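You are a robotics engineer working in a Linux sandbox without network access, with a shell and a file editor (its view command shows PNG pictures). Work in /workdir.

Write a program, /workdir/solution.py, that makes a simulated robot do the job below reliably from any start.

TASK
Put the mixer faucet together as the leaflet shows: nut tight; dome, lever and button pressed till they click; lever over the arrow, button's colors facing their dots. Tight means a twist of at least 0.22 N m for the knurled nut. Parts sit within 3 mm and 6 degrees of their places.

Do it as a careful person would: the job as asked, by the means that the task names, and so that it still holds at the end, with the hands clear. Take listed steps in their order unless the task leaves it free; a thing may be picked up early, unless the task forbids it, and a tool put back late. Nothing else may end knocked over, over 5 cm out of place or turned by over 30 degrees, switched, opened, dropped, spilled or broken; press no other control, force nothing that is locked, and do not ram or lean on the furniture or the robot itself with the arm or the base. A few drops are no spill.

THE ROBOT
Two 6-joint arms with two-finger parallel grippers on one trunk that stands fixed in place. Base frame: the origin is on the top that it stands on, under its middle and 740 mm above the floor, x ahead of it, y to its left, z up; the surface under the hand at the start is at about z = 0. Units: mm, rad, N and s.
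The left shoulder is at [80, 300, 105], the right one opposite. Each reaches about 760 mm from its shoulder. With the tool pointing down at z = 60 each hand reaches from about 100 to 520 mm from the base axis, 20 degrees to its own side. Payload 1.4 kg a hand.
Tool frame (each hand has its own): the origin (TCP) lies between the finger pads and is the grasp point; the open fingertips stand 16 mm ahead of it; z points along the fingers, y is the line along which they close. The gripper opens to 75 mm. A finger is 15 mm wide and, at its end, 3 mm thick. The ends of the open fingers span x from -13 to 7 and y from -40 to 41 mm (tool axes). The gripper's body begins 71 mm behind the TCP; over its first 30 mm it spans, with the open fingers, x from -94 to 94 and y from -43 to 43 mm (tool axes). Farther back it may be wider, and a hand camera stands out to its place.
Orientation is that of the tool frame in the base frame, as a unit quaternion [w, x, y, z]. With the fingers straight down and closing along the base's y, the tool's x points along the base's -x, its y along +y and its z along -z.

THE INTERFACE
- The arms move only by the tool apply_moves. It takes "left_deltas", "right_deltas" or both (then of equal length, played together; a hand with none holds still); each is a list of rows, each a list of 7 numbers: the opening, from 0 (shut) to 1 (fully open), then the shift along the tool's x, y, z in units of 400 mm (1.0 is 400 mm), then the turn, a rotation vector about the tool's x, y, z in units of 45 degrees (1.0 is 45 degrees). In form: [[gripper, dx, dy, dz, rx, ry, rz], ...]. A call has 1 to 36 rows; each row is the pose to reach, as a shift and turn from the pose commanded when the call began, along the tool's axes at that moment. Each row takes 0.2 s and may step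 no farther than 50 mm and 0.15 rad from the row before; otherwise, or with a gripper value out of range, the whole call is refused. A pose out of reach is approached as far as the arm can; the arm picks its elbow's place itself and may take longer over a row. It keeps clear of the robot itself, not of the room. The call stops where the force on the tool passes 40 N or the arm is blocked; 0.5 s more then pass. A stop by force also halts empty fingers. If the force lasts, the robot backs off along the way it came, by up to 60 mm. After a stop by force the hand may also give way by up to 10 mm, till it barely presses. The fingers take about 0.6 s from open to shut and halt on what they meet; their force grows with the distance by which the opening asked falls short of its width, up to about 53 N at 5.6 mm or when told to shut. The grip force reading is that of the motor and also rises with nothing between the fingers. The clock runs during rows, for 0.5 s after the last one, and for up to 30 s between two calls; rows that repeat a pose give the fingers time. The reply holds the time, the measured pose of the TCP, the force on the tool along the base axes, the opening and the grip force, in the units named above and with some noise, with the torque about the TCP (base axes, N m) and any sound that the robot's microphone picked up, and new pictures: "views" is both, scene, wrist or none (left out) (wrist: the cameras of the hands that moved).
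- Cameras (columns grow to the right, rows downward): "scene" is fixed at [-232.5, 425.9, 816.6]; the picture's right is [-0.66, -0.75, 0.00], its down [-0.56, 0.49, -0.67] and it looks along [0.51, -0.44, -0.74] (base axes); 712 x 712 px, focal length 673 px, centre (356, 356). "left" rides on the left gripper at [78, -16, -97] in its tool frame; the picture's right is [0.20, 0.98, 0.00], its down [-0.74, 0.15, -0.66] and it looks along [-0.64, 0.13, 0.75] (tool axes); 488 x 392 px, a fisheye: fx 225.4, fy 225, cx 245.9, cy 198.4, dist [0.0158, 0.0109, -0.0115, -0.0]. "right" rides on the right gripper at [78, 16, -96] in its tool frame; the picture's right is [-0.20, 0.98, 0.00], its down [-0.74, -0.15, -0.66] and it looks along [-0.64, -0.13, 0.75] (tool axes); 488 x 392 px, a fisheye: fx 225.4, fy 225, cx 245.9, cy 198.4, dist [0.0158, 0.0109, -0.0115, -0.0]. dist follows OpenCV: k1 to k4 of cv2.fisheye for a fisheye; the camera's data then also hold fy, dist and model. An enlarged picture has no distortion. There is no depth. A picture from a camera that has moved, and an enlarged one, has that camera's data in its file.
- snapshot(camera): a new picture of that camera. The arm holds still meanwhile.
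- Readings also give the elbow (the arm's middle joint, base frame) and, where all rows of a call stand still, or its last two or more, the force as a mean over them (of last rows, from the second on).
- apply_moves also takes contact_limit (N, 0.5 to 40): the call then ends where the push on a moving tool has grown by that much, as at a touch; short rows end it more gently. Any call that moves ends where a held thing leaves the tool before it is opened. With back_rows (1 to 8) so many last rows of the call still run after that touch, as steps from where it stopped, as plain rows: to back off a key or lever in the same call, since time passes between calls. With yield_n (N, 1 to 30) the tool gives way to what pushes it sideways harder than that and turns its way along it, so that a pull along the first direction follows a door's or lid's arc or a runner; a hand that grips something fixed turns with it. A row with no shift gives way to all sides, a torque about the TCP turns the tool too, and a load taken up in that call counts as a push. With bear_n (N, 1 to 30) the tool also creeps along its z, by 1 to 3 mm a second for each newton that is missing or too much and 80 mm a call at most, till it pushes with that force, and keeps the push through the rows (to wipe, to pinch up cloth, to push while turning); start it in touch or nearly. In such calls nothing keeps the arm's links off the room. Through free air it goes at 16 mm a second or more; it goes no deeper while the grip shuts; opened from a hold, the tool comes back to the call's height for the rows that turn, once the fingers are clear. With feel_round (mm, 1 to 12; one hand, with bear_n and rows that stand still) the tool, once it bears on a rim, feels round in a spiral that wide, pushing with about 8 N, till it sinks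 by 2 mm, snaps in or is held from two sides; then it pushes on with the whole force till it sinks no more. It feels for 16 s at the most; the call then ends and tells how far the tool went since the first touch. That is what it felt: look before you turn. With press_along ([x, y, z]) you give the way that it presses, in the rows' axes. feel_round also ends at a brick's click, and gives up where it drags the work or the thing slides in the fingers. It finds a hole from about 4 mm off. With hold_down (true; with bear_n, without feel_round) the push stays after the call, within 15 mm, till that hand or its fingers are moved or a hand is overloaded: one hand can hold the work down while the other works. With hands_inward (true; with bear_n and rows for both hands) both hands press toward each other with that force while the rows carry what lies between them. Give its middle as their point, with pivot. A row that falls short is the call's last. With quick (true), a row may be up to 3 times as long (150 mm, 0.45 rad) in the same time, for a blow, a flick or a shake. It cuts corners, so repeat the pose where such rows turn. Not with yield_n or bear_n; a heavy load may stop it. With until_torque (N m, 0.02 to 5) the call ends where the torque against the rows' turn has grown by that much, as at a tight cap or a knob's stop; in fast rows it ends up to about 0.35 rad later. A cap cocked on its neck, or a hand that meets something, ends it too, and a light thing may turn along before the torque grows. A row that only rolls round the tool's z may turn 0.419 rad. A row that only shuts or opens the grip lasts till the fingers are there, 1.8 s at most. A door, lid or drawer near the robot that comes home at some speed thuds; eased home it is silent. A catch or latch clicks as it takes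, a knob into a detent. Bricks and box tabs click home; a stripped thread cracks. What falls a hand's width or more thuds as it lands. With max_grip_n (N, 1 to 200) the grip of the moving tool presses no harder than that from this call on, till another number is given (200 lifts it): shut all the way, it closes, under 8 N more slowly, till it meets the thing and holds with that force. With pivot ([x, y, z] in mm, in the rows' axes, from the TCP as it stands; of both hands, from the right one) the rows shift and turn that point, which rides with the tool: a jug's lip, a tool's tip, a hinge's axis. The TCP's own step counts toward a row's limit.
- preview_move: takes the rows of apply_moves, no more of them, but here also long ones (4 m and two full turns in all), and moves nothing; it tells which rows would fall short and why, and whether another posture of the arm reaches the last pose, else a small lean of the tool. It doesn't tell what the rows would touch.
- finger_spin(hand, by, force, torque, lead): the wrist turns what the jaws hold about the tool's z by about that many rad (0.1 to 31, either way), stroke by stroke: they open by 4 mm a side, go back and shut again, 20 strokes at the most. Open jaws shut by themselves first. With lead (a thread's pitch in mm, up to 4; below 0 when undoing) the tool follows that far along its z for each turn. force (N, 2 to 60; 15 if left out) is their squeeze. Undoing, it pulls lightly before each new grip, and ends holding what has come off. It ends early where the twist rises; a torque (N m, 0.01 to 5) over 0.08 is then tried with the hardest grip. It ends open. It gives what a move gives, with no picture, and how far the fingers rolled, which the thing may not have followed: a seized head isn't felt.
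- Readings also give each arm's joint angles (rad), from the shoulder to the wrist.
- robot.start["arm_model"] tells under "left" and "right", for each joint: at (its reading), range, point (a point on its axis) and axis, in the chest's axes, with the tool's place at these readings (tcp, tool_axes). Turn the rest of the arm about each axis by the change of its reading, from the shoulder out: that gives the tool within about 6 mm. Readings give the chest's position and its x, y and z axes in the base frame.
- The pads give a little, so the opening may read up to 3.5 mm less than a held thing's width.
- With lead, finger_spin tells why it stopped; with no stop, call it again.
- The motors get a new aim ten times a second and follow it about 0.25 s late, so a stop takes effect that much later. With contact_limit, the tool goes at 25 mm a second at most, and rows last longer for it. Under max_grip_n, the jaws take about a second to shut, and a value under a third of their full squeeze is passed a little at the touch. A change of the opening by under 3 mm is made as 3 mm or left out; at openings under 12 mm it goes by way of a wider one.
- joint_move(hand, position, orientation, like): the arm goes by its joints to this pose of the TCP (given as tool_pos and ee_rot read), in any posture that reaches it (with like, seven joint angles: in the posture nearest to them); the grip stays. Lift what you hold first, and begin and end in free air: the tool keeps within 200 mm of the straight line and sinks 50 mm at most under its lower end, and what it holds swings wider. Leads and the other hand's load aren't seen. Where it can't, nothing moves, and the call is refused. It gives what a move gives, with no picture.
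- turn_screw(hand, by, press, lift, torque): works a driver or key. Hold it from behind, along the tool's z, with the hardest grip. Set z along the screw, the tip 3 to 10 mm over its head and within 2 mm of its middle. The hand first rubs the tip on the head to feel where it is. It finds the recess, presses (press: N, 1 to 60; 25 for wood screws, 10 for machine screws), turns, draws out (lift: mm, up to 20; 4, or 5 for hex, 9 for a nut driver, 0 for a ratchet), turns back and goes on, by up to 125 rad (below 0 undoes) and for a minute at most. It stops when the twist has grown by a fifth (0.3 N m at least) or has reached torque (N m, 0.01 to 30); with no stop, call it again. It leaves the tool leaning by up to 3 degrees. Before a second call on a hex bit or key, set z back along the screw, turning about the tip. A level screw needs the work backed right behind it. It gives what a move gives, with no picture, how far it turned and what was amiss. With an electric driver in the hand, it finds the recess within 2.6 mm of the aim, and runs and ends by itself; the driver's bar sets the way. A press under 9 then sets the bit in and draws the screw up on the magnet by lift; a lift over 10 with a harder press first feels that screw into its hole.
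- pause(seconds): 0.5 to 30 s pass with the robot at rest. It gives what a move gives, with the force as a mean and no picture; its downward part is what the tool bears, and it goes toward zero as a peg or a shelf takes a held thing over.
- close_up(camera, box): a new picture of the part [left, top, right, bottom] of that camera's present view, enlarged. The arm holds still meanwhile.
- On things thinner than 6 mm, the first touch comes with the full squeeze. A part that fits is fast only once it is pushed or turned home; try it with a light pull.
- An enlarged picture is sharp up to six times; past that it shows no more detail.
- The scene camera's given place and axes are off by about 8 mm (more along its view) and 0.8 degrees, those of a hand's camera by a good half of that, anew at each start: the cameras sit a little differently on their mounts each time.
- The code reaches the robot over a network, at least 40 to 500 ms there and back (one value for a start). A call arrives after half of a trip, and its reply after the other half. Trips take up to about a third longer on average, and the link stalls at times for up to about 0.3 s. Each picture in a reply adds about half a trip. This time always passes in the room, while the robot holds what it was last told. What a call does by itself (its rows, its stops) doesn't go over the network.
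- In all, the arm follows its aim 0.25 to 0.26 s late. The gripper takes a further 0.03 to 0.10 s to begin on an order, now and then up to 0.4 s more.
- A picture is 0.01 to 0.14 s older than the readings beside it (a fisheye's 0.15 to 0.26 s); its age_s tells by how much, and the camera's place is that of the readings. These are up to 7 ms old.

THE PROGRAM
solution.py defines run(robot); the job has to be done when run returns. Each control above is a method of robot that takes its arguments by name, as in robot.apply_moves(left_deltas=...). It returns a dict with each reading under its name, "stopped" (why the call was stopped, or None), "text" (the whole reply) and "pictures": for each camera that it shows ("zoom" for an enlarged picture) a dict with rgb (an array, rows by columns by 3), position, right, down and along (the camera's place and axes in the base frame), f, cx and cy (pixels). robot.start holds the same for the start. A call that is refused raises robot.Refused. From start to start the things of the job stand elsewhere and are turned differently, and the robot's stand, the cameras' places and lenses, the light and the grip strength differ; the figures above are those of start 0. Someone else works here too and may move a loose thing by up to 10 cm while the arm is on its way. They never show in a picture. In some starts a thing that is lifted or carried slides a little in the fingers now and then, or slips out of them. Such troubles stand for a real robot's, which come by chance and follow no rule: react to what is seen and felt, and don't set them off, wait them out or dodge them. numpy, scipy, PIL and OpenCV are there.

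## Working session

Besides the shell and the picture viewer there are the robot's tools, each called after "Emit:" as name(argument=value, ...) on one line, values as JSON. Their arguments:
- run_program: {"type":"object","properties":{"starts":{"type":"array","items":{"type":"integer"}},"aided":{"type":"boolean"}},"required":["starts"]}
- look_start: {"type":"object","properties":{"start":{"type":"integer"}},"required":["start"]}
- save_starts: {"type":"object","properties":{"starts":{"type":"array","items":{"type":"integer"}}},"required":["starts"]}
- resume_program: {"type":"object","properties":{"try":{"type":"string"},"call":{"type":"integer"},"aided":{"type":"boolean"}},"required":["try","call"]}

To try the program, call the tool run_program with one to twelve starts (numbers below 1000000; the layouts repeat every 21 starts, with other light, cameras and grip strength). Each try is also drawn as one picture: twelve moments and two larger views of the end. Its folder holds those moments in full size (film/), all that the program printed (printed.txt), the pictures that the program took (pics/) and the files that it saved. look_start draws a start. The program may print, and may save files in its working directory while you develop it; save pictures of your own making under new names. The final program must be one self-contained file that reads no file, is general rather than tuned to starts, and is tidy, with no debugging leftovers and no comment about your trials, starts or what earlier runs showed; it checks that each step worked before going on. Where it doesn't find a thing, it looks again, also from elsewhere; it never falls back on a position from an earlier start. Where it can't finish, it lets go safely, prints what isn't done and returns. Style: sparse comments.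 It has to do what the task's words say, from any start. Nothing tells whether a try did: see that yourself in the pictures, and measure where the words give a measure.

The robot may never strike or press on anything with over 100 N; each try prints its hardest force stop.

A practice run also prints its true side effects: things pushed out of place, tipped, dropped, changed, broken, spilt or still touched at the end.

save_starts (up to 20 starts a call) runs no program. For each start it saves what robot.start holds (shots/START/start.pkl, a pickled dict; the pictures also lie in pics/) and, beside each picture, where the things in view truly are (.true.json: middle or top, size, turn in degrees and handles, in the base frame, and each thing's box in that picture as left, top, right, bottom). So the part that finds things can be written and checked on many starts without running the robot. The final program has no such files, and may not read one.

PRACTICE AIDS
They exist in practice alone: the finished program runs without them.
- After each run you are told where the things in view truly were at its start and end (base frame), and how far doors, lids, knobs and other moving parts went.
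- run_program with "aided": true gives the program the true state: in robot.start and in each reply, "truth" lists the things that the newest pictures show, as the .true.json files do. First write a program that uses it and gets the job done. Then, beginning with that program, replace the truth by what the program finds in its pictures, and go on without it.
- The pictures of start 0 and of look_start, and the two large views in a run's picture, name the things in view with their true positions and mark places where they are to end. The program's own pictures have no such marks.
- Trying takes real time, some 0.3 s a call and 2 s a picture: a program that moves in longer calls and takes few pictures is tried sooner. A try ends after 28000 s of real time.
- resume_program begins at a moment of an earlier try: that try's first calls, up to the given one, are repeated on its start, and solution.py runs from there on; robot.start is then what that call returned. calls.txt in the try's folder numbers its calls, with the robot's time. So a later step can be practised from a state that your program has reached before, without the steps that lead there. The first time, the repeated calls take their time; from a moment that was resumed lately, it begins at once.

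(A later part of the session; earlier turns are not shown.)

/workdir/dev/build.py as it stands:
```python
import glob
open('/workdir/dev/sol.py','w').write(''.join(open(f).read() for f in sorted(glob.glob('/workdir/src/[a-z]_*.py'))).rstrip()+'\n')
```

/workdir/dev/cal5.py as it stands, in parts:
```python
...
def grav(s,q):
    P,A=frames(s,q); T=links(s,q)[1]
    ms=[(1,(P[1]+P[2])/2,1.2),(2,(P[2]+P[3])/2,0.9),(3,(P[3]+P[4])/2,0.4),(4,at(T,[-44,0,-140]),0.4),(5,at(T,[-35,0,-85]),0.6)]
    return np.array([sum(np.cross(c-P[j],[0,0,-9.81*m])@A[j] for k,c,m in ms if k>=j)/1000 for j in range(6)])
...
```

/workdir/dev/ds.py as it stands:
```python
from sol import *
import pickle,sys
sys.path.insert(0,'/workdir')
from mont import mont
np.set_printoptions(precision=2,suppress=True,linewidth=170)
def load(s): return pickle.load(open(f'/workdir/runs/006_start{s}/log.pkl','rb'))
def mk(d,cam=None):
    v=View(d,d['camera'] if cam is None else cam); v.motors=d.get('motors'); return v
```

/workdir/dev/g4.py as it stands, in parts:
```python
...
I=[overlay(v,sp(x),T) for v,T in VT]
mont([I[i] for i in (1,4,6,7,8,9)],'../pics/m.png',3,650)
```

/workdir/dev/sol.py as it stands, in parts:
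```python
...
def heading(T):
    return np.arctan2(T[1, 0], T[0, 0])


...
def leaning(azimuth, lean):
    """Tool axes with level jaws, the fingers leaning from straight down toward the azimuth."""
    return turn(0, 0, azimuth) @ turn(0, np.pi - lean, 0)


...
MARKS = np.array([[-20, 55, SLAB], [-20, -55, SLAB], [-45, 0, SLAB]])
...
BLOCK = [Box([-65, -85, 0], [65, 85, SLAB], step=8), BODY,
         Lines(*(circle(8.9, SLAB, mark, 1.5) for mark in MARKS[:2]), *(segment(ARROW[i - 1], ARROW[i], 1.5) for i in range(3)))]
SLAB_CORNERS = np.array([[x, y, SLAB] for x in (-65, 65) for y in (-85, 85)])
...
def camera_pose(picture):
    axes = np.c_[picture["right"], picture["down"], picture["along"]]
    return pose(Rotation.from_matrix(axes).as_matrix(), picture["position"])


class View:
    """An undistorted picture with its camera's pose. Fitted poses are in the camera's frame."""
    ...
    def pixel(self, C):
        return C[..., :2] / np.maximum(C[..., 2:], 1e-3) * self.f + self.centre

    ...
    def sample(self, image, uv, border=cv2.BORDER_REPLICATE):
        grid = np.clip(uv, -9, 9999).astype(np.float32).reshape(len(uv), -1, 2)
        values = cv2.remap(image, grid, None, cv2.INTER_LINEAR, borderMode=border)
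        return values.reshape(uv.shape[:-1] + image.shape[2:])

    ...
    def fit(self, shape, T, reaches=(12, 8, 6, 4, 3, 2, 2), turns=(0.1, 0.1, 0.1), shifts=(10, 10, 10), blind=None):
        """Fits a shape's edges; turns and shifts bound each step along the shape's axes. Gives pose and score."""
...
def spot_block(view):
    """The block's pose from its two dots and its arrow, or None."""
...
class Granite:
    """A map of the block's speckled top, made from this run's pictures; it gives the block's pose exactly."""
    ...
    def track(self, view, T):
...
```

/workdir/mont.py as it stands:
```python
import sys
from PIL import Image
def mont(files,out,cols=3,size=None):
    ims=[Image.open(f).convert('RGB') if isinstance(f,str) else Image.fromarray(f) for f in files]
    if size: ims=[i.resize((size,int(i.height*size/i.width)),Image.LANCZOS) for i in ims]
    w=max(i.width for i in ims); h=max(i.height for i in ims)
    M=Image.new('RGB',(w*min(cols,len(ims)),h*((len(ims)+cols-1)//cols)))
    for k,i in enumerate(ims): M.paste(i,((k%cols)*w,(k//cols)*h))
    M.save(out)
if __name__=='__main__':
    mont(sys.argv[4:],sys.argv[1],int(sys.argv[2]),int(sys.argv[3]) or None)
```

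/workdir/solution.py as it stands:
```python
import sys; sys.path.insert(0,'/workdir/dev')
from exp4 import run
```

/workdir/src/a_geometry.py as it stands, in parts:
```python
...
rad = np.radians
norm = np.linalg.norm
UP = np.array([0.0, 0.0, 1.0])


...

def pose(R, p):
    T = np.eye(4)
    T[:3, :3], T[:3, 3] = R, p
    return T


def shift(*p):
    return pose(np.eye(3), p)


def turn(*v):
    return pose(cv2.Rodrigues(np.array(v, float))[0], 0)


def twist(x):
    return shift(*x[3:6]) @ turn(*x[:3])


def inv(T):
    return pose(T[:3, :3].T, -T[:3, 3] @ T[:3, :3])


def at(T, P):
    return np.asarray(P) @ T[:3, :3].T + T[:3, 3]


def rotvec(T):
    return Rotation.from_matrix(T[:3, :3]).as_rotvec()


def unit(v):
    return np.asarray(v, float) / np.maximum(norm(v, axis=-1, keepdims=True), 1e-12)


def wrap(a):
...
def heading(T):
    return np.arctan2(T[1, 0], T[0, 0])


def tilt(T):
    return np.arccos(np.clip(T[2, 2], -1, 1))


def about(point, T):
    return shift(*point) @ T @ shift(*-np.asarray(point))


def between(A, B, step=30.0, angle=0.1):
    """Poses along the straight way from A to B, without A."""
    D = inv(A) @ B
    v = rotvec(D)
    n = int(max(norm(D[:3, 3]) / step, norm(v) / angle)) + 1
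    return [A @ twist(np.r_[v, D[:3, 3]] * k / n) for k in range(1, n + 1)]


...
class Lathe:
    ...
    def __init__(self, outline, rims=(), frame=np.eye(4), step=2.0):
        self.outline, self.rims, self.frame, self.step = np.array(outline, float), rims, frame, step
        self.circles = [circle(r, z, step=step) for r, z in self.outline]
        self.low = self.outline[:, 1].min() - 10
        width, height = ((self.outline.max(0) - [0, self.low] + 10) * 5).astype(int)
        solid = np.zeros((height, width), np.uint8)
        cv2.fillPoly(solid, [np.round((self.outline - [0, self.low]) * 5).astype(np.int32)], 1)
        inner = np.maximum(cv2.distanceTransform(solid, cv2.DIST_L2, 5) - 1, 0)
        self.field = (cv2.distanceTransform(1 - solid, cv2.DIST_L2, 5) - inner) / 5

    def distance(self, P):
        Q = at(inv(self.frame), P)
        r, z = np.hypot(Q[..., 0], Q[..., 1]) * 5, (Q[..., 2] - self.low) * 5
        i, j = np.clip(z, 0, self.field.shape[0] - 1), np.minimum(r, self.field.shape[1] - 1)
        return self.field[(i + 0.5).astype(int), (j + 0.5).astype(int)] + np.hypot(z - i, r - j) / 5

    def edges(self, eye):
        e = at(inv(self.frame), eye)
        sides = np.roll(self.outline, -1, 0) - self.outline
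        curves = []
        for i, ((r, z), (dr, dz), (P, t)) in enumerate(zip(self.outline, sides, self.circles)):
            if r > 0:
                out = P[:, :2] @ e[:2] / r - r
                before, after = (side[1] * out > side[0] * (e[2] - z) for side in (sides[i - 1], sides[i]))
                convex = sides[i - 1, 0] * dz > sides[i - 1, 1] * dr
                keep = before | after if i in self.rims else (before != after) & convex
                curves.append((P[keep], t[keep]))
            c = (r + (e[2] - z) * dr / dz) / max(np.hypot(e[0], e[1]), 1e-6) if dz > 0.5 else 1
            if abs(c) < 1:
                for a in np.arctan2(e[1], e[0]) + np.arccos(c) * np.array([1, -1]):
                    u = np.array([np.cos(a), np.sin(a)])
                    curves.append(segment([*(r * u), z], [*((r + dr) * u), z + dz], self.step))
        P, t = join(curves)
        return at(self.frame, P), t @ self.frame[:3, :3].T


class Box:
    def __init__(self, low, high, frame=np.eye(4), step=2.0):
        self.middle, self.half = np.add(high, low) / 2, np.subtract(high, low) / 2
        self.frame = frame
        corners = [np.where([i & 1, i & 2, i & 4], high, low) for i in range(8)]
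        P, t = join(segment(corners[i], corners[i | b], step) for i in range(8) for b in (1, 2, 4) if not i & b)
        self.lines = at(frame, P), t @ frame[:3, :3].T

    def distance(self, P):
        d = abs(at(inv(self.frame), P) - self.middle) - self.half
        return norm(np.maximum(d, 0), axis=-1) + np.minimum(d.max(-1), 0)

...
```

View /workdir/pics/m2.png

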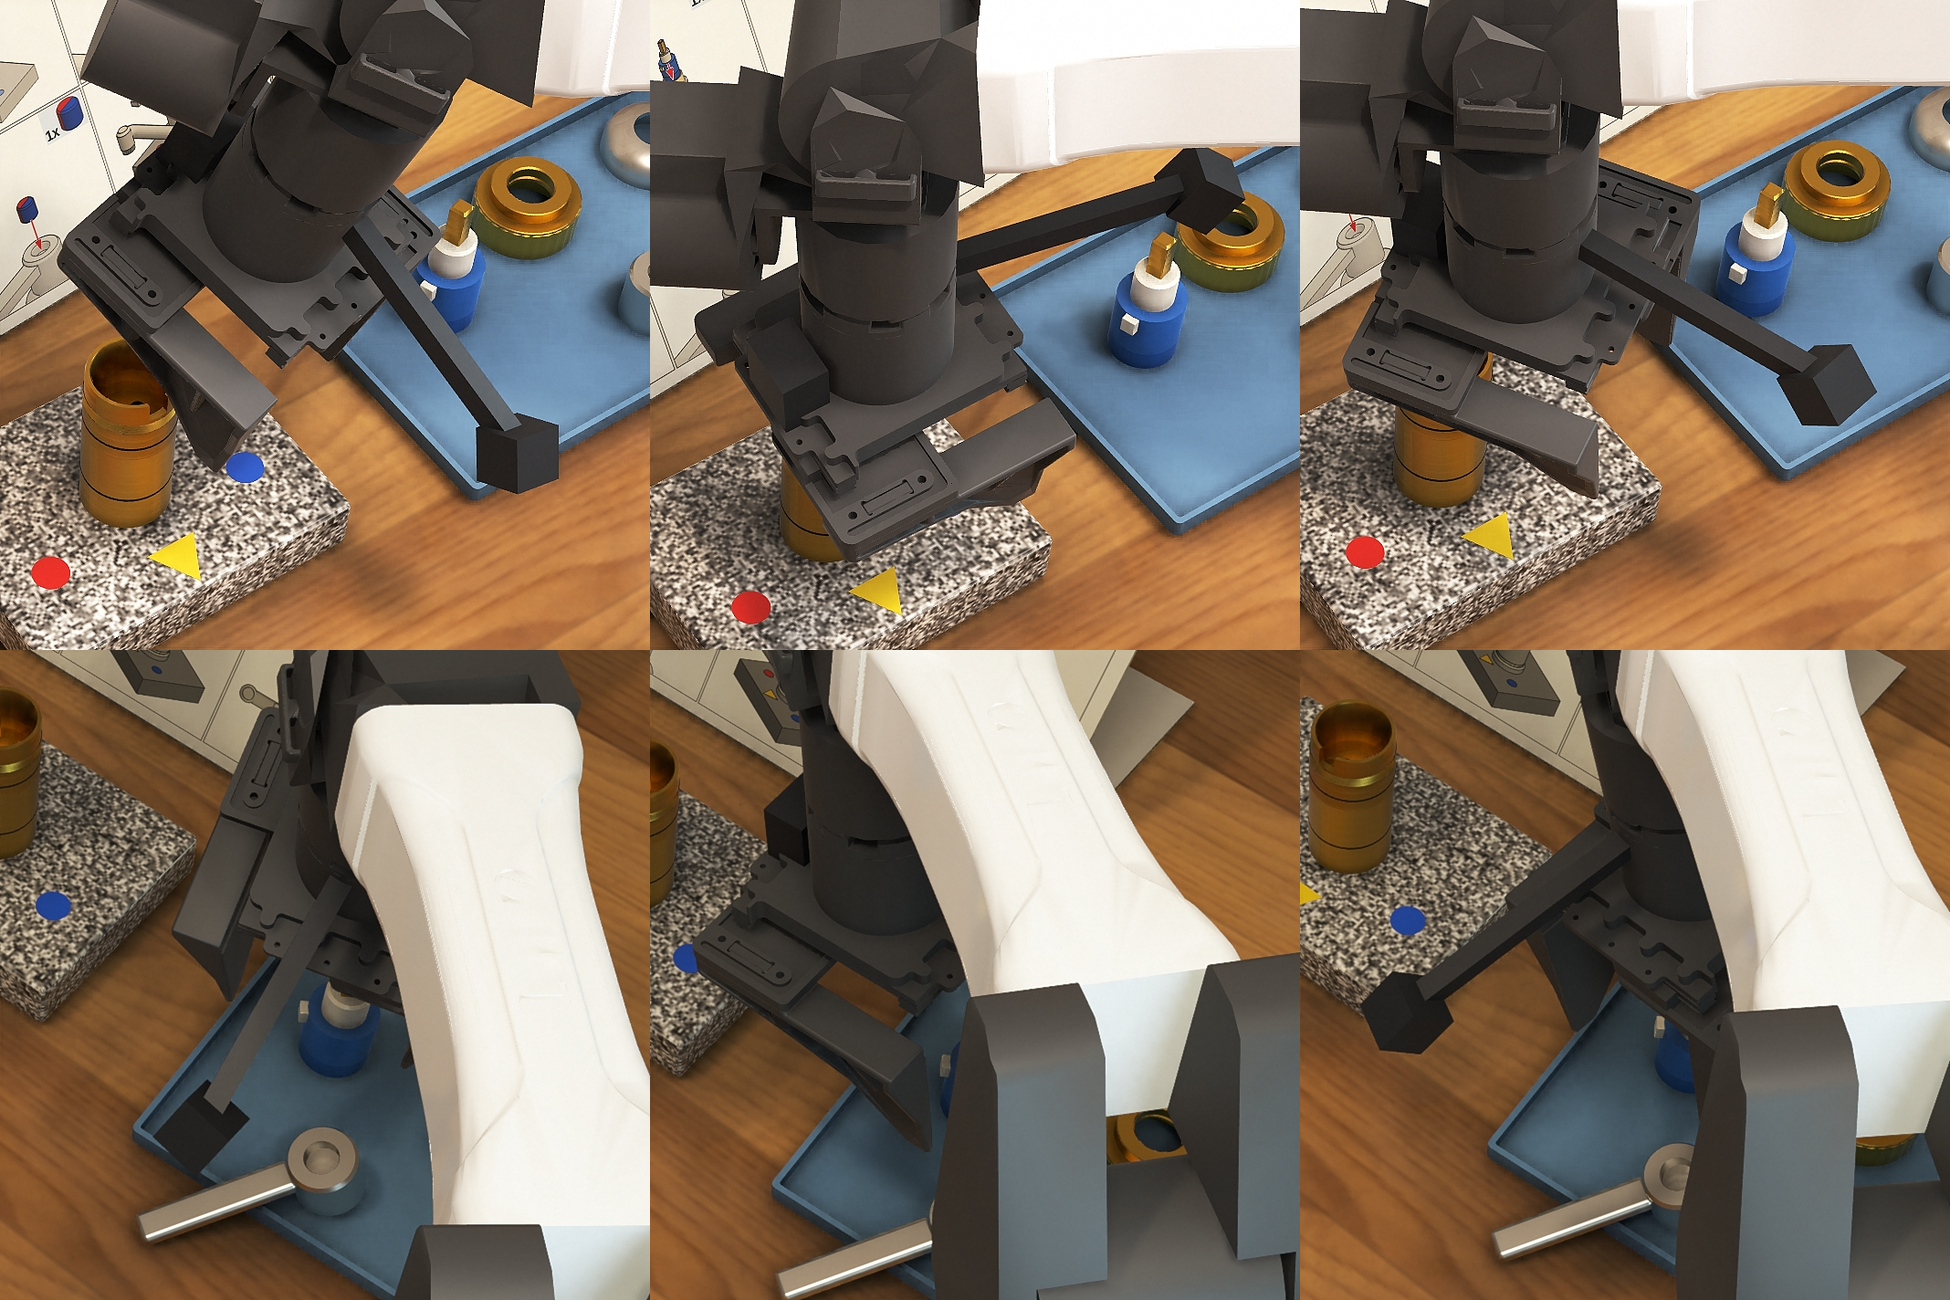

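```bash
cd /workdir; python3 - <<'E'
s=open('src/a_geometry.py').read()
a=s.index('def pose(R, p):'); b=s.index('def unit(v):')
s=s[:a]+'''def pose(R, p):
    T = np.zeros(np.broadcast_shapes(np.shape(R)[:-2], np.shape(p)[:-1]) + (4, 4))
    T[..., :3, :3], T[..., :3, 3], T[..., 3, 3] = R, p, 1
    return T


def vector(*parts):
    return np.stack(np.broadcast_arrays(*parts), -1).astype(float)


def shift(x, y, z):
    return pose(np.eye(3), vector(x, y, z))


def turn(x, y, z):
    v = vector(x, y, z)
    return pose(Rotation.from_rotvec(v.reshape(-1, 3)).as_matrix().reshape(v.shape + (3,)), 0)


def twist(x):
    return shift(*x[3:6]) @ turn(*x[:3])


def at(T, P):
    """Points moved by a pose, or by each of a stack of poses."""
    origin = T[..., :3, 3]
    return np.asarray(P) @ T[..., :3, :3].swapaxes(-1, -2) + (origin[..., None, :] if np.ndim(P) > 1 else origin)


def rotvec(T):
    return Rotation.from_matrix(T[..., :3, :3].reshape(-1, 3, 3)).as_rotvec().reshape(T.shape[:-2] + (3,))


'''+s[b:]
s=s.replace("norm = np.linalg.norm\n","norm = np.linalg.norm\ninv = np.linalg.inv\n")
s=s.replace("return np.arctan2(T[1, 0], T[0, 0])","return np.arctan2(T[..., 1, 0], T[..., 0, 0])").replace("np.clip(T[2, 2], -1, 1)","np.clip(T[..., 2, 2], -1, 1)")
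s=s.replace("    return [A @ twist(np.r_[v, D[:3, 3]] * k / n) for k in range(1, n + 1)]","    return A @ twist(np.outer(np.r_[v, D[:3, 3]], np.arange(1, n + 1) / n))")
s=s.replace('''        self.circles = [circle''','''        self.circles = [circle''')
s=s.replace("            if r > 0:\n                out","            if r > 0 and self.rims:\n                out")
s=s.replace("Q = at(inv(self.frame), P)","Q = at(self.inward, P)").replace("e = at(inv(self.frame), eye)","e = at(self.inward, eye)").replace("d = abs(at(inv(self.frame), P) - self.middle)","d = abs(at(self.inward, P) - self.middle)")
s=s.replace("        self.circles = [circle","        self.inward = inv(frame)\n        self.circles = [circle").replace("        self.frame = frame\n        corners","        self.inward = inv(frame)\n        corners")
open('src/a_geometry.py','w').write(s)
E
cat > src/d_arm.py <<'E'
# ---------------------------------------------------------------- the arms

LOW = np.array([-2.583, -1.536, 0.035, -1.536, 0.035, -2.059])
HIGH = np.array([3.019, 2.059, 3.054, 1.536, 3.107, 2.059])
WRIST_TO_TCP = np.array([44, 0, 166.3])
SAG = rad([0, 0.06, 0.14, 0.2, 0.75, 0.5])


def links(side, q):
    """The frames of the six joints and of the tool; side is 1 for the left arm, -1 for the right."""
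    q = np.moveaxis(q, -1, 0)
    steps = (shift(60, 300 * side, 105) @ turn(0, 0, -side * q[0]),
             shift(20, 0, 0) @ turn(0, q[1], 0),
             shift(0, 0, 264) @ turn(0, q[2] - np.pi / 2, 0),
             shift(245, 0, 60) @ turn(0, q[3] - np.pi / 2, 0),
             shift(0, 0, -74) @ turn(side * (q[4] - np.pi / 2), 0, 0),
             turn(0, 0, side * q[5]),
             np.diag([-1, 1, -1, 1]) @ shift(*WRIST_TO_TCP))
    return np.array(list(itertools.accumulate(steps, np.matmul)))


def joints(side, T):
    """Joint angles for tool poses; nan where the arm is too short."""
    x, y, z = np.moveaxis(at(T, -WRIST_TO_TCP) - [60, 300 * side, 105], -1, 0)
    azimuth = np.arctan2(y, x)
    R = turn(0, 0, -azimuth) @ T
    pitch = np.arctan2(R[..., 0, 2], -R[..., 2, 2])
    yaw = np.arcsin(np.clip(R[..., 1, 2], -1, 1))
    r, z = np.hypot(x, y) - 20 - 74 * np.sin(pitch), z + 74 * np.cos(pitch)
    c = (264 ** 2 + r * r + z * z - 245 ** 2 - 60 ** 2) / (2 * 264 * np.hypot(r, z))
    upper = np.pi / 2 - np.arctan2(z, r) - np.arccos(np.where(abs(c) < 0.995, c, np.nan))
    fore = np.pi / 2 - np.arctan2(z - 264 * np.cos(upper), r - 264 * np.sin(upper)) + np.arctan2(60, 245)
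    back = turn(0, -pitch, 0).swapaxes(-1, -2) @ R
    roll = np.arctan2(back[..., 0, 1], -back[..., 0, 0])
    return vector(-azimuth * side, upper, fore - upper, np.pi - pitch - fore, np.pi / 2 + side * yaw, -side * roll)


def levers(side, frames, point, force):
    """The torque (N m) that a force at a point puts on each joint."""
    axes = np.array([s * F[..., :3, i] for F, i, s in zip(frames, (2, 1, 1, 1, 0, 2), (-side, 1, 1, 1, side, side))])
    return np.moveaxis((np.cross(point - frames[:6, ..., :3, 3], force) * axes).sum(-1), 0, -1) / 1000


def weight(side, q):
    frames = links(side, np.nan_to_num(q))
    masses = ((1, [0, 0, 132], 12), (2, [122, 0, 30], 9), (3, [0, 0, -37], 4), (5, [-5, 0, -60], 10))
    return sum(levers(side, frames, at(frames[i], p), -m * UP) * (np.arange(6) <= i) for i, p, m in masses)


def room(q):
    """How far the joints are from their stops."""
    return np.nan_to_num(np.minimum(q - LOW, HIGH - q).min(-1), nan=-1.0)


class Arm:
    """One arm. Its poses are true ones in the block's frame: the readings, put right by calibration."""

    def __init__(self, robot, name):
        self.robot, self.name, self.side = robot, name, 1 if name == "left" else -1
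        self.lens = {k: v for k, v in robot.start["pictures"][name].items() if k != "rgb"}
        self.offsets, self.sag, self.stand = np.zeros(6), SAG, np.eye(4)
        self.read(robot.start)
        self.aim = self.motors.copy()
        self.given_mount = inv(links(self.side, self.motors)[-1]) @ camera_pose(self.lens)
        self.mount = self.given_mount
        self.opening = self.width

    def read(self, reply):
        self.reply = reply
        angles = np.delete(reply[self.name + "_joint angles"], 2)
        q = joints(self.side, pose(links(self.side, angles)[-1, :3, :3], reply[self.name + "_tool_pos"]))
        self.motors = q if abs(q - angles).max() < 0.02 else angles
        self.width = reply[self.name + "_grip_width"]
        self.force = np.array(reply[self.name + "_ft_force"])

    def frames(self, motors):
        return self.stand @ links(self.side, motors + self.offsets + self.sag * weight(self.side, motors))

    def tool_at(self, motors):
        return self.frames(motors)[-1]

    @property
    def tool(self):
        return self.tool_at(self.motors)

    @property
    def base(self):
        return at(self.stand, [60, 300 * self.side, 0])

    def motors_for(self, T):
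        q = joints(self.side, inv(self.stand) @ T) - self.offsets
        return q - self.sag * weight(self.side, q)

    def azimuth(self, point):
        return np.arctan2(point[1] - self.base[1], point[0] - self.base[0])

    def play(self, aims, free=True, **options):
        """Runs through joint aims. Gives why the robot stopped, or None."""
        aims = np.array(aims)
        for i in range(0, len(aims), 36):
            steps = inv(links(self.side, self.aim)[-1]) @ links(self.side, aims[i:i + 36])[-1]
            rows = np.c_[np.full(len(steps), min(self.opening / 75, 1.0)), steps[:, :3, 3] / 400, rotvec(steps) / (np.pi / 4)]
            self.read(self.robot.apply_moves(**{self.name + "_deltas": rows.tolist()}, **options))
            self.aim = aims[i:i + 36][-1]
            if self.reply["stopped"]:
                self.aim = self.motors.copy()
                return self.reply["stopped"]
        if free:
            self.aim = np.clip(self.aim, self.motors - 0.025, self.motors + 0.025)
        return None

    def swing(self, a, b):
        """Joint aims from a to b, in steps that a row may take."""
        for n in itertools.count(int(abs(b - a).max() / 0.12) + 1):
            aims = np.linspace(a, b, n + 1)
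            tools = links(self.side, aims)[-1]
            steps = inv(tools[:-1]) @ tools[1:]
            if norm(steps[:, :3, 3], axis=1).max() < 40 and norm(rotvec(steps), axis=1).max() < 0.13:
                return list(aims[1:])

    def fisheye(self, C):
        r = np.maximum(np.hypot(C[..., 0], C[..., 1]), 1e-9)
        a = np.arctan2(r, C[..., 2])
        a = a * np.polyval([*self.lens["dist"][::-1], 1], np.minimum(a * a, 2))
        return C[..., :2] * (a / r)[..., None] * [self.lens["f"], self.lens["fy"]] + [self.lens["cx"], self.lens["cy"]]

    def look(self, points, margin=6):
        """An enlarged picture that holds these points."""
        uv = self.fisheye(at(inv(self.tool @ self.mount), points))
        low = np.clip(uv.min(0) - margin, [30, 0], [420, 300])
        high = np.clip(uv.max(0) + margin, low + 30, [458, 340])
        picture = self.robot.close_up(camera=self.name, box=[int(v) for v in (*low, *high)])["pictures"]["zoom"]
        motors = joints(self.side, camera_pose(picture) @ inv(self.given_mount))
        self.motors = motors if np.isfinite(motors).all() else self.motors
        view = View(picture, self.tool @ self.mount)
        view.motors = self.motors
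        return view

    def calibrate(self, motors, blocks):
        """Fits joint offsets, sag, camera mount and stand to the block's poses in the camera at these readings."""
        spread = np.r_[[0.015] * 3, [0.04] * 3, [0.007] * 3, [4] * 3, [0.03] * 3, [20] * 3, SAG * 0.4 + 1e-5]
        stand, base = self.stand, self.base

        def misses(x):
            self.offsets, self.mount = x[:6], self.given_mount @ twist(x[6:12])
            self.stand, self.sag = about(base, twist(x[12:18])) @ stand, SAG + x[18:]
            D = blocks @ self.tool_at(motors) @ self.mount
            return np.r_[D[:, :3, 3].ravel(), 250 * rotvec(D).ravel(), 0.5 * x / spread]

        x = least_squares(misses, np.zeros(len(spread)), x_scale=spread, loss="soft_l1").x
        return np.sqrt(np.mean(misses(x)[:3 * len(motors)] ** 2))


E
cd dev; python3 build.py; python3 - <<'E'
from ds import *
import time
rng=np.random.default_rng(0)
for side in (1,-1):
    q=rng.uniform([-1,-.5,.8,-1,.6,-2],[1,1,2.4,1.4,2.5,2],(200,6)); F=links(side,q); print(F.shape, np.nanmax(abs(joints(side,F[-1])-q)), abs(joints(side,F[-1,3])-q[3]).max())
    from cal5 import grav
    print(weight(side,q[:2]),grav.__name__)
t=time.time()
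for i in range(100): weight(1,q[0])
print(time.time()-t)
E
```

```text
(7, 200, 4, 4) 6.283185307179586 1.4432899320127035e-15
[[ 0.    1.36  2.08 -0.27  0.28  0.01]
 [ 0.    8.01  3.72 -0.47 -0.34 -0.03]] grav
(7, 200, 4, 4) 3.1415926535897913 1.2212453270876722e-15
[[ 0.    6.53  6.06  1.46  0.   -0.03]
 [ 0.    2.72  3.18  0.58 -0.01 -0.02]] grav
0.05288052558898926
```

```bash
cd /workdir/dev; cat > exp5.py <<'E'
from sol import *
import pickle, time
np.set_printoptions(precision=2,suppress=True,linewidth=170)
def level(T): return shift(T[0,3],T[1,3],0)@turn(0,0,heading(T))
def go(arm,T,hold=2):
    q=arm.motors_for(T) if T.ndim==2 else T; assert room(q)>0,q
    s=arm.play(arm.swing(arm.aim,q)+[q]*hold)
    if s: print('STOP',s)
def park(arm): go(arm,arm.stand@shift(280,420*arm.side,230)@leaning(0.5*arm.side,rad(25)))
def calib(robot,arms):
    p=robot.start['pictures']['scene']; v=View(p,camera_pose(p)); B=level(v.camera@spot_block(v)); S=[]
    for arm in arms: arm.stand=inv(B); park(arm)
    for arm in arms:
        u=np.random.default_rng(0).uniform([-170,-80,165,-1.9,-.6,-.5],[30,240,280,1.9,.8,.5],(8000,6)).T
        T=shift(u[0],arm.side*u[1],u[2])@leaning(arm.azimuth([0,0])+u[3],u[4])@turn(u[5],0,0)
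        q=arm.motors_for(T); cam=T@arm.mount; uv=arm.fisheye(at(inv(cam),MARKS)); e=cam[:,:3,3]
        C=q[(room(q)>.08)&((uv>[90,35])&(uv<[400,150])).all((1,2))&(e[:,2]>.6*norm(e,axis=1))&(e[:,0]<-20)&(e[:,2]>180)]
        ch=[int(np.argmin(norm(C-C.mean(0),axis=1)))]
        while len(ch)<11: ch.append(int(np.argmax(np.min([norm((C-C[i])*[2,2,2,2,1.5,1],axis=1) for i in ch],0))))
        for i in ch[:1]+sorted(ch[1:],key=lambda i:C[i][5]):
            go(arm,C[i]); v=arm.look(SLAB_CORNERS,20); T=spot_block(v)
            if T is not None: S.append((arm,v,v.fit(BLOCK,T)[0]))
        park(arm)
    G=Granite([s[1] for s in S],[s[2] for s in S]); S=[(a,v,G.track(v,T)) for a,v,T in S]
    for arm in arms:
        own=[(v.motors,inv(T)) for a,v,T in S if a is arm and T is not None]
        print(len(own),arm.calibrate(np.array([m for m,_ in own]),inv(np.array([T for _,T in own]))),arm.base,np.degrees(arm.offsets))
    return G
def pack(v): return dict(rgb=v.rgb,f=v.f,cx=v.centre[0]+.5,cy=v.centre[1]+.5,camera=v.camera,motors=getattr(v,'motors',None))
def run(robot):
    L,R=arms=[Arm(robot,'left'),Arm(robot,'right')]
    G=calib(robot,arms); pickle.dump(([(a.offsets,a.sag,a.stand,a.mount,a.given_mount) for a in arms],G.__dict__),open('cal.pkl','wb')); out=[]
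    go(L,shift(-90,130,250)@leaning(-1.57,rad(55)))
    for o,psi in ((75,0),(75,1.57),(75,2.3),(0,1.57),(40,1.57),(40,.3)):
        R.opening=o; go(R,shift(-70,-70,190)@leaning(psi,0),4); w=L.look(at(R.tool,[[0,0,25],[0,0,-150],[100,0,-90],[-100,0,-90],[0,80,-90],[0,-80,-90]])); d=pack(w); d['width']=R.width; d['tool']=R.tool; out.append(d)
    park(L); R.opening=0; log=[]
    for th in (25,10):
        T=shift(-40,-60,33+15)@leaning(.8,rad(th)); go(R,shift(0,0,110)@T); go(R,shift(0,0,20)@T)
        for dz in (6,3,0,-3,-6,-10,-14,-18,-24,-30,-20,-10,0,10):
            q=R.motors_for(shift(0,0,dz)@T); s=R.play(list(np.linspace(R.aim,q,3)[1:])+[q,q],free=False)
            tq=np.array(R.reply['right_wrist_torque']); print(th,dz,s,R.tool[:3,3]-T[:3,3],R.force,tq,np.degrees(R.motors-q)); log.append((q,R.motors,R.force,tq))
            if s or R.force[2]>30: break
        go(R,shift(0,0,110)@R.tool)
    pickle.dump(dict(out=out,log=log),open('log.pkl','wb'))
E
echo "import sys; sys.path.insert(0,'/workdir/dev')
from exp5 import run" > ../solution.py
```

```text
(no output)
```

Emit:
run_program(starts=[0], aided=true)

```text
start 0: the program crashed; ended at 99 s after 49 calls; force stops 0; side effects: none; picture: runs/008_start0/film.png
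truly, at the start (base frame, mm): foot ring middle [277.0, 218.0, 10.0], turned -98.0 degrees; glide ring middle [275.0, 394.0, 15.0], turned -94.0 degrees; glide ring middle [269.0, 307.0, 15.0], turned -94.0 degrees; swivel spout middle [354.0, 316.0, 57.0], turned 176.0 degrees; valve cartridge middle [352.0, -236.0, 42.0], turned -66.0 degrees; knurled nut middle [370.0, -310.0, 18.0], turned -92.0 degrees; dome cover middle [367.0, -398.0, 13.0], turned -92.0 degrees; faucet lever middle [253.0, -414.0, 11.0], turned 70.0 degrees; hot and cold button middle [299.0, -345.0, 11.0], turned -63.0 degrees; parts tray middle [311.0, 304.0, 37.0], turned -94.0 degrees; parts tray middle [328.0, -309.0, 11.0], turned -92.0 degrees; faucet block middle [315.0, -13.0, 61.0], turned -90.0 degrees; leaflet middle [572.0, -23.0, 133.0], turned -80.0 degrees
truly, at the end (base frame, mm): foot ring middle [277.0, 218.0, 10.0], turned -98.0 degrees; glide ring middle [275.0, 394.0, 15.0], turned -94.0 degrees; glide ring middle [269.0, 307.0, 15.0], turned -94.0 degrees; swivel spout middle [354.0, 316.0, 57.0], turned 176.0 degrees; valve cartridge middle [352.0, -236.0, 42.0], turned -66.0 degrees; knurled nut middle [370.0, -310.0, 18.0], turned -92.0 degrees; dome cover middle [367.0, -398.0, 13.0], turned -92.0 degrees; faucet lever middle [253.0, -414.0, 11.0], turned 70.0 degrees; hot and cold button middle [299.0, -345.0, 11.0], turned -63.0 degrees; parts tray middle [328.0, -309.0, 11.0], turned -92.0 degrees; faucet block middle [315.0, -13.0, 61.0], turned -90.0 degrees; parts tray middle [311.0, 304.0, 37.0], turned -94.0 degrees; leaflet middle [572.0, -23.0, 133.0], turned -80.0 degrees
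10 0.34336982422516993 [-255.39  312.54   -1.74] [-0.18  0.25 -0.6  -0.28 -1.56 -3.74]
10 0.45599926727144985 [-238.48 -291.49   -3.56] [ 0.    0.17 -0.39  2.88 -1.2   3.97]
Traceback (most recent call last):
  File "/workdir/dev/exp5.py", line 35, in run
    R.opening=o; go(R,shift(-70,-70,190)@leaning(psi,0),4); w=L.look(at(R.tool,[[0,0,25],[0,0,-150],[100,0,-90],[-100,0,-90],[0,80,-90],[0,-80,-90]])); d=pack(w); d['width']=R.width; d['tool']=R.tool; out.append(d)
                 ~~^^^^^^^^^^^^^^^^^^^^^^^^^^^^^^^^^^^^^^^
  File "/workdir/dev/exp5.py", line 6, in go
    q=arm.motors_for(T) if T.ndim==2 else T; assert room(q)>0,q
                                                    ^^^^^^^^^
AssertionError: [0.79 0.18 1.35 1.56 1.58 0.72]
```

```bash
cd /workdir; cat runs/008_start0/printed.txt; cat runs/008_start0/calls.txt | tail -5
```

```text
10 0.34336982422516993 [-255.39  312.54   -1.74] [-0.18  0.25 -0.6  -0.28 -1.56 -3.74]
10 0.45599926727144985 [-238.48 -291.49   -3.56] [ 0.    0.17 -0.39  2.88 -1.2   3.97]
Traceback (most recent call last):
  File "/workdir/dev/exp5.py", line 35, in run
    R.opening=o; go(R,shift(-70,-70,190)@leaning(psi,0),4); w=L.look(at(R.tool,[[0,0,25],[0,0,-150],[100,0,-90],[-100,0,-90],[0,80,-90],[0,-80,-90]])); d=pack(w); d['width']=R.width; d['tool']=R.tool; out.append(d)
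                 ~~^^^^^^^^^^^^^^^^^^^^^^^^^^^^^^^^^^^^^^^
  File "/workdir/dev/exp5.py", line 6, in go
    q=arm.motors_for(T) if T.ndim==2 else T; assert room(q)>0,q
                                                    ^^^^^^^^^
AssertionError: [0.79 0.18 1.35 1.56 1.58 0.72]
45 78.3 s close_up
46 80.6 s apply_moves
47 80.7 s close_up
48 84.8 s apply_moves
49 99.4 s apply_moves
```

```bash
cd /workdir/dev; python3 - <<'E'
s=open('exp5.py').read()
a=s.index("    L,R=arms=["); b=s.index("    go(L,shift(-90")
s=s[:a]+"""    robot.start['pictures']=pickle.load(open('/workdir/shots/0/start.pkl','rb'))['pictures']; st=robot.start
    robot.start=pickle.load(open('/workdir/shots/0/start.pkl','rb')); L,R=arms=[Arm(robot,'left'),Arm(robot,'right')]; out=[]
    for a,c in zip(arms,pickle.load(open('/workdir/runs/008_start0/cal.pkl','rb'))[0]): a.offsets,a.sag,a.stand,a.mount,a.given_mount=c; a.read(st); a.aim=a.motors.copy()
"""+s[b:]
s=s.replace("go(R,shift(-70,-70,190)@leaning(psi,0),4)","go(R,shift(-70,-70,190)@leaning(.85,.15)@turn(0,0,.85-psi),4)")
open('exp6.py','w').write(s)
E
echo "import sys; sys.path.insert(0,'/workdir/dev')
from exp6 import run" > ../solution.py
```

```text
(no output)
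```

Emit:
resume_program(try="008_start0", call=49, aided=true)

```text
start 0: the program ran to its end; ended at 173 s after 48 calls; force stops 0; side effects: none; picture: runs/009_start0/film.png
truly, at the start (base frame, mm): foot ring middle [277.0, 218.0, 10.0], turned -98.0 degrees; glide ring middle [275.0, 394.0, 15.0], turned -94.0 degrees; glide ring middle [269.0, 307.0, 15.0], turned -94.0 degrees; swivel spout middle [354.0, 316.0, 57.0], turned 176.0 degrees; valve cartridge middle [352.0, -236.0, 42.0], turned -66.0 degrees; knurled nut middle [370.0, -310.0, 18.0], turned -92.0 degrees; dome cover middle [367.0, -398.0, 13.0], turned -92.0 degrees; faucet lever middle [253.0, -414.0, 11.0], turned 70.0 degrees; hot and cold button middle [299.0, -345.0, 11.0], turned -63.0 degrees; parts tray middle [311.0, 304.0, 37.0], turned -94.0 degrees; parts tray middle [328.0, -309.0, 11.0], turned -92.0 degrees; faucet block middle [315.0, -13.0, 61.0], turned -90.0 degrees; leaflet middle [572.0, -23.0, 133.0], turned -80.0 degrees
truly, at the end (base frame, mm): foot ring middle [277.0, 218.0, 10.0], turned -98.0 degrees; glide ring middle [275.0, 394.0, 15.0], turned -94.0 degrees; glide ring middle [269.0, 307.0, 15.0], turned -94.0 degrees; swivel spout middle [354.0, 316.0, 57.0], turned 176.0 degrees; valve cartridge middle [352.0, -236.0, 42.0], turned -66.0 degrees; knurled nut middle [370.0, -310.0, 18.0], turned -92.0 degrees; dome cover middle [367.0, -398.0, 13.0], turned -92.0 degrees; faucet lever middle [253.0, -414.0, 11.0], turned 70.0 degrees; hot and cold button middle [299.0, -345.0, 11.0], turned -63.0 degrees; faucet block middle [315.0, -13.0, 61.0], turned -90.0 degrees; parts tray middle [311.0, 304.0, 37.0], turned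 -94.0 degrees; parts tray middle [328.0, -309.0, 11.0], turned -92.0 degrees; leaflet middle [572.0, -23.0, 133.0], turned -80.0 degrees
6 -1.5  4.4] [-0.05  0.04 -0.03] [-0.22 -0.41 -1.35  1.18  0.17 -0.18]
25 -10 None [3.07 1.07 1.63] [-0.8 -0.9  7.6] [-0.05  0.12 -0.01] [-0.22 -0.75 -1.98  2.14  0.17 -0.18]
25 -14 None [2.98 1.16 1.31] [-2.7 -3.1 12.2] [-0.04  0.14 -0.03] [-0.2  -1.12 -2.52  2.99  0.18 -0.17]
25 -18 None [2.81 1.34 1.15] [-1.8 -3.5 14.2] [-0.12  0.12  0.04] [-0.11 -1.65 -2.89  3.66  0.28 -0.18]
25 -24 None [2.82 1.26 1.08] [-3.4 -5.4 18.1] [-0.13  0.18  0.02] [-0.13 -2.47 -3.5   4.8   0.33 -0.1 ]
25 -30 None [2.73 1.07 0.66] [-6.1 -6.3 21.8] [-0.16  0.19  0.  ] [-0.18 -3.53 -3.75  5.57  0.26 -0.24]
25 -20 None [3.11 0.41 0.9 ] [-3.6 -4.2 14.1] [-0.1   0.11  0.  ] [-0.26 -2.5  -2.34  3.26  0.32 -0.12]
25 -10 None [2.91 0.6  1.38] [-2.7 -3.2  5.1] [-0.03 -0.01  0.  ] [-0.19 -1.67 -0.77  0.82  0.3  -0.15]
25 0 None [ 1.86 -0.42  2.12] [-1.3 -2.1  0.3] [-0.01 -0.03 -0.05] [-0.18 -0.46  0.07 -0.25  0.19 -0.26]
25 10 None [ 1.44 -0.87  9.21] [-1.1 -0.7  0.6] [ 0.   -0.01 -0.01] [-0.17  0.14  0.04 -0.17  0.19 -0.25]
10 6 None [ 2.6   0.59 25.01] [-1.1 -1.3 10.2] [ 0.5  -0.3   0.03] [-0.11 -1.4  -2.82  3.1   0.37 -0.27]
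10 3 None [ 2.99  0.67 24.39] [-2.  -2.4 11.5] [ 0.58 -0.37  0.03] [-0.16 -1.93 -2.75  3.05  0.36 -0.32]
10 0 None [ 3.28  0.67 24.03] [-2.6 -3.4 12.2] [ 0.68 -0.41  0.08] [-0.21 -2.31 -2.92  3.31  0.34 -0.37]
10 -3 None [ 2.81  1.52 23.35] [-2.2 -3.6 14. ] [ 0.76 -0.44  0.08] [-0.06 -2.66 -3.07  3.52  0.35 -0.22]
10 -6 None [ 3.1   1.62 22.9 ] [-3.6 -4.6 15.5] [ 0.88 -0.46  0.09] [-0.14 -2.98 -3.3   3.83  0.22 -0.42]
10 -10 None [ 3.1   1.8  22.51] [-4.8 -4.9 17. ] [ 0.96 -0.57  0.05] [-0.15 -3.56 -3.47  4.18  0.22 -0.31]
10 -14 None [ 3.59  1.8  21.91] [-5.3 -6.  19.1] [ 1.   -0.62  0.1 ] [-0.21 -4.1  -3.64  4.49  0.24 -0.37]
10 -18 None [ 3.8   2.37 21.37] [-5.1 -7.8 19.3] [ 1.1  -0.65  0.15] [-0.18 -4.4  -4.11  5.08  0.21 -0.45]
10 -24 None [ 4.03  2.63 18.16] [-6.4 -8.3 21.9] [ 1.2  -0.74  0.11] [-0.2  -5.11 -3.96  5.11  0.21 -0.36]
10 -30 None [ 3.96  3.57 16.82] [ -6.6 -10.2  24.6] [ 1.4  -0.81  0.11] [-0.09 -5.85 -4.2   5.58  0.21 -0.36]
10 -20 None [ 4.14  3.2  17.46] [-7.4 -8.4 19.2] [ 1.2  -0.7   0.07] [-0.15 -5.01 -2.93  3.59  0.17 -0.42]
10 -10 None [ 3.69  2.65 21.3 ] [-5.4 -6.9 15.1] [ 0.89 -0.53  0.08] [-0.14 -4.4  -2.17  2.46  0.16 -0.41]
10 0 None [ 3.39  2.28 22.4 ] [-3.9 -4.9 10. ] [ 0.67 -0.38  0.05] [-0.11 -3.2  -1.48  1.39  0.17 -0.39]
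10 10 None [ 3.09  1.72 23.81] [-3.2 -2.9  5.6] [ 0.38 -0.21  0.06] [-0.1  -2.02 -0.86  0.51  0.17 -0.49]
```

```bash
cd /workdir; ls runs; cat runs/009_*/printed.txt
```

```text
002_start0
003_start9
004_start0
004_start18
005_start4
006_start4
006_start9
007_start0
007_start4
007_start9
008_start0
009_start0
25 6 None [ 3.62  1.17 11.19] [0.7 0.4 1.6] [-0.03 -0.02 -0.03] [-0.24  0.07 -1.23  0.75  0.21 -0.21]
25 3 None [3.56 1.44 9.07] [ 0.  -1.1  0. ] [-0.04  0.03 -0.01] [-0.21 -0.06 -1.29  0.83  0.23 -0.07]
25 0 None [3.32 1.31 5.58] [ 0.7 -0.3 -0.1] [ 0.    0.   -0.02] [-0.19 -0.2  -1.01  0.58  0.24 -0.05]
25 -3 None [3.16 1.17 2.66] [0.4 0.6 0.5] [ 0.    0.01 -0.03] [-0.18 -0.08 -1.21  0.88  0.24 -0.04]
25 -6 None [3.17 1.07 1.73] [-0.6 -1.5  4.4] [-0.05  0.04 -0.03] [-0.22 -0.41 -1.35  1.18  0.17 -0.18]
25 -10 None [3.07 1.07 1.63] [-0.8 -0.9  7.6] [-0.05  0.12 -0.01] [-0.22 -0.75 -1.98  2.14  0.17 -0.18]
25 -14 None [2.98 1.16 1.31] [-2.7 -3.1 12.2] [-0.04  0.14 -0.03] [-0.2  -1.12 -2.52  2.99  0.18 -0.17]
25 -18 None [2.81 1.34 1.15] [-1.8 -3.5 14.2] [-0.12  0.12  0.04] [-0.11 -1.65 -2.89  3.66  0.28 -0.18]
25 -24 None [2.82 1.26 1.08] [-3.4 -5.4 18.1] [-0.13  0.18  0.02] [-0.13 -2.47 -3.5   4.8   0.33 -0.1 ]
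25 -30 None [2.73 1.07 0.66] [-6.1 -6.3 21.8] [-0.16  0.19  0.  ] [-0.18 -3.53 -3.75  5.57  0.26 -0.24]
25 -20 None [3.11 0.41 0.9 ] [-3.6 -4.2 14.1] [-0.1   0.11  0.  ] [-0.26 -2.5  -2.34  3.26  0.32 -0.12]
25 -10 None [2.91 0.6  1.38] [-2.7 -3.2  5.1] [-0.03 -0.01  0.  ] [-0.19 -1.67 -0.77  0.82  0.3  -0.15]
25 0 None [ 1.86 -0.42  2.12] [-1.3 -2.1  0.3] [-0.01 -0.03 -0.05] [-0.18 -0.46  0.07 -0.25  0.19 -0.26]
25 10 None [ 1.44 -0.87  9.21] [-1.1 -0.7  0.6] [ 0.   -0.01 -0.01] [-0.17  0.14  0.04 -0.17  0.19 -0.25]
10 6 None [ 2.6   0.59 25.01] [-1.1 -1.3 10.2] [ 0.5  -0.3   0.03] [-0.11 -1.4  -2.82  3.1   0.37 -0.27]
10 3 None [ 2.99  0.67 24.39] [-2.  -2.4 11.5] [ 0.58 -0.37  0.03] [-0.16 -1.93 -2.75  3.05  0.36 -0.32]
10 0 None [ 3.28  0.67 24.03] [-2.6 -3.4 12.2] [ 0.68 -0.41  0.08] [-0.21 -2.31 -2.92  3.31  0.34 -0.37]
10 -3 None [ 2.81  1.52 23.35] [-2.2 -3.6 14. ] [ 0.76 -0.44  0.08] [-0.06 -2.66 -3.07  3.52  0.35 -0.22]
10 -6 None [ 3.1   1.62 22.9 ] [-3.6 -4.6 15.5] [ 0.88 -0.46  0.09] [-0.14 -2.98 -3.3   3.83  0.22 -0.42]
10 -10 None [ 3.1   1.8  22.51] [-4.8 -4.9 17. ] [ 0.96 -0.57  0.05] [-0.15 -3.56 -3.47  4.18  0.22 -0.31]
10 -14 None [ 3.59  1.8  21.91] [-5.3 -6.  19.1] [ 1.   -0.62  0.1 ] [-0.21 -4.1  -3.64  4.49  0.24 -0.37]
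10 -18 None [ 3.8   2.37 21.37] [-5.1 -7.8 19.3] [ 1.1  -0.65  0.15] [-0.18 -4.4  -4.11  5.08  0.21 -0.45]
10 -24 None [ 4.03  2.63 18.16] [-6.4 -8.3 21.9] [ 1.2  -0.74  0.11] [-0.2  -5.11 -3.96  5.11  0.21 -0.36]
10 -30 None [ 3.96  3.57 16.82] [ -6.6 -10.2  24.6] [ 1.4  -0.81  0.11] [-0.09 -5.85 -4.2   5.58  0.21 -0.36]
10 -20 None [ 4.14  3.2  17.46] [-7.4 -8.4 19.2] [ 1.2  -0.7   0.07] [-0.15 -5.01 -2.93  3.59  0.17 -0.42]
10 -10 None [ 3.69  2.65 21.3 ] [-5.4 -6.9 15.1] [ 0.89 -0.53  0.08] [-0.14 -4.4  -2.17  2.46  0.16 -0.41]
10 0 None [ 3.39  2.28 22.4 ] [-3.9 -4.9 10. ] [ 0.67 -0.38  0.05] [-0.11 -3.2  -1.48  1.39  0.17 -0.39]
10 10 None [ 3.09  1.72 23.81] [-3.2 -2.9  5.6] [ 0.38 -0.21  0.06] [-0.1  -2.02 -0.86  0.51  0.17 -0.49]
```

```bash
cd /workdir/dev; cat > h1.py <<'E'
from ds import *
D=pickle.load(open('../runs/009_start0/log.pkl','rb'))
Tq=[];Dq=[]
for q,m,F,tq in D['log']:
    fr=links(-1,m); t=levers(-1,fr,fr[-1,:3,3],F); ax=np.array([s*f[:3,i] for f,i,s in zip(fr,(2,1,1,1,0,2),(1,1,1,1,-1,-1))]); Tq.append(t+ax@tq); Dq.append(m-q)
Tq,Dq=np.array(Tq),np.array(Dq)
for j in range(6): print(j,np.polyfit(Dq[:,j],Tq[:,j],1))
I=[]
for d in D['out']:
    v=mk(d); T=inv(v.camera)@d['tool']; print(d['width'],inv(T)[:3,3])
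    # rectify onto the tool's plane facing the camera
    e=inv(T)[:3,3]; a,b=np.meshgrid(np.arange(-120,120,.4),np.arange(-190,50,.4))
    if abs(e[1])>abs(e[0]): P=vector(a,np.sign(e[1])*d['width']/2,b)
    else: P=vector(0,a,b)
    im=v.sample(v.rgb,v.pixel(at(T,P)),cv2.BORDER_CONSTANT); im=np.uint8(255*(im/255.)**.55)
    for k in range(0,600,50):
        im[::4,k]=(0,255,0); im[k+25,::4]=(0,255,0)
        cv2.putText(im,str(int(k*.4-120)),(k,12),0,.4,(255,255,0)); cv2.putText(im,str(int((k+25)*.4-190)),(0,k+25),0,.4,(255,255,0))
    I.append(im)
mont(I,'../pics/m.png',3)
E
python3 h1.py
```

```text
0 [-23.53  -0.16]
1 [81.43 -0.51]
2 [72.1   0.68]
3 [1.66 0.13]
4 [22.83 -0.09]
5 [ 3.59 -0.  ]
74.9 [ 25.43 333.57 -14.21]
74.9 [-331.66   31.51  -13.12]
74.9 [-267.63 -196.39  -17.21]
0.0 [-330.38   22.74  -16.23]
40.1 [-330.32   24.27  -16.52]
40.1 [-75.52 323.01 -16.86]
```

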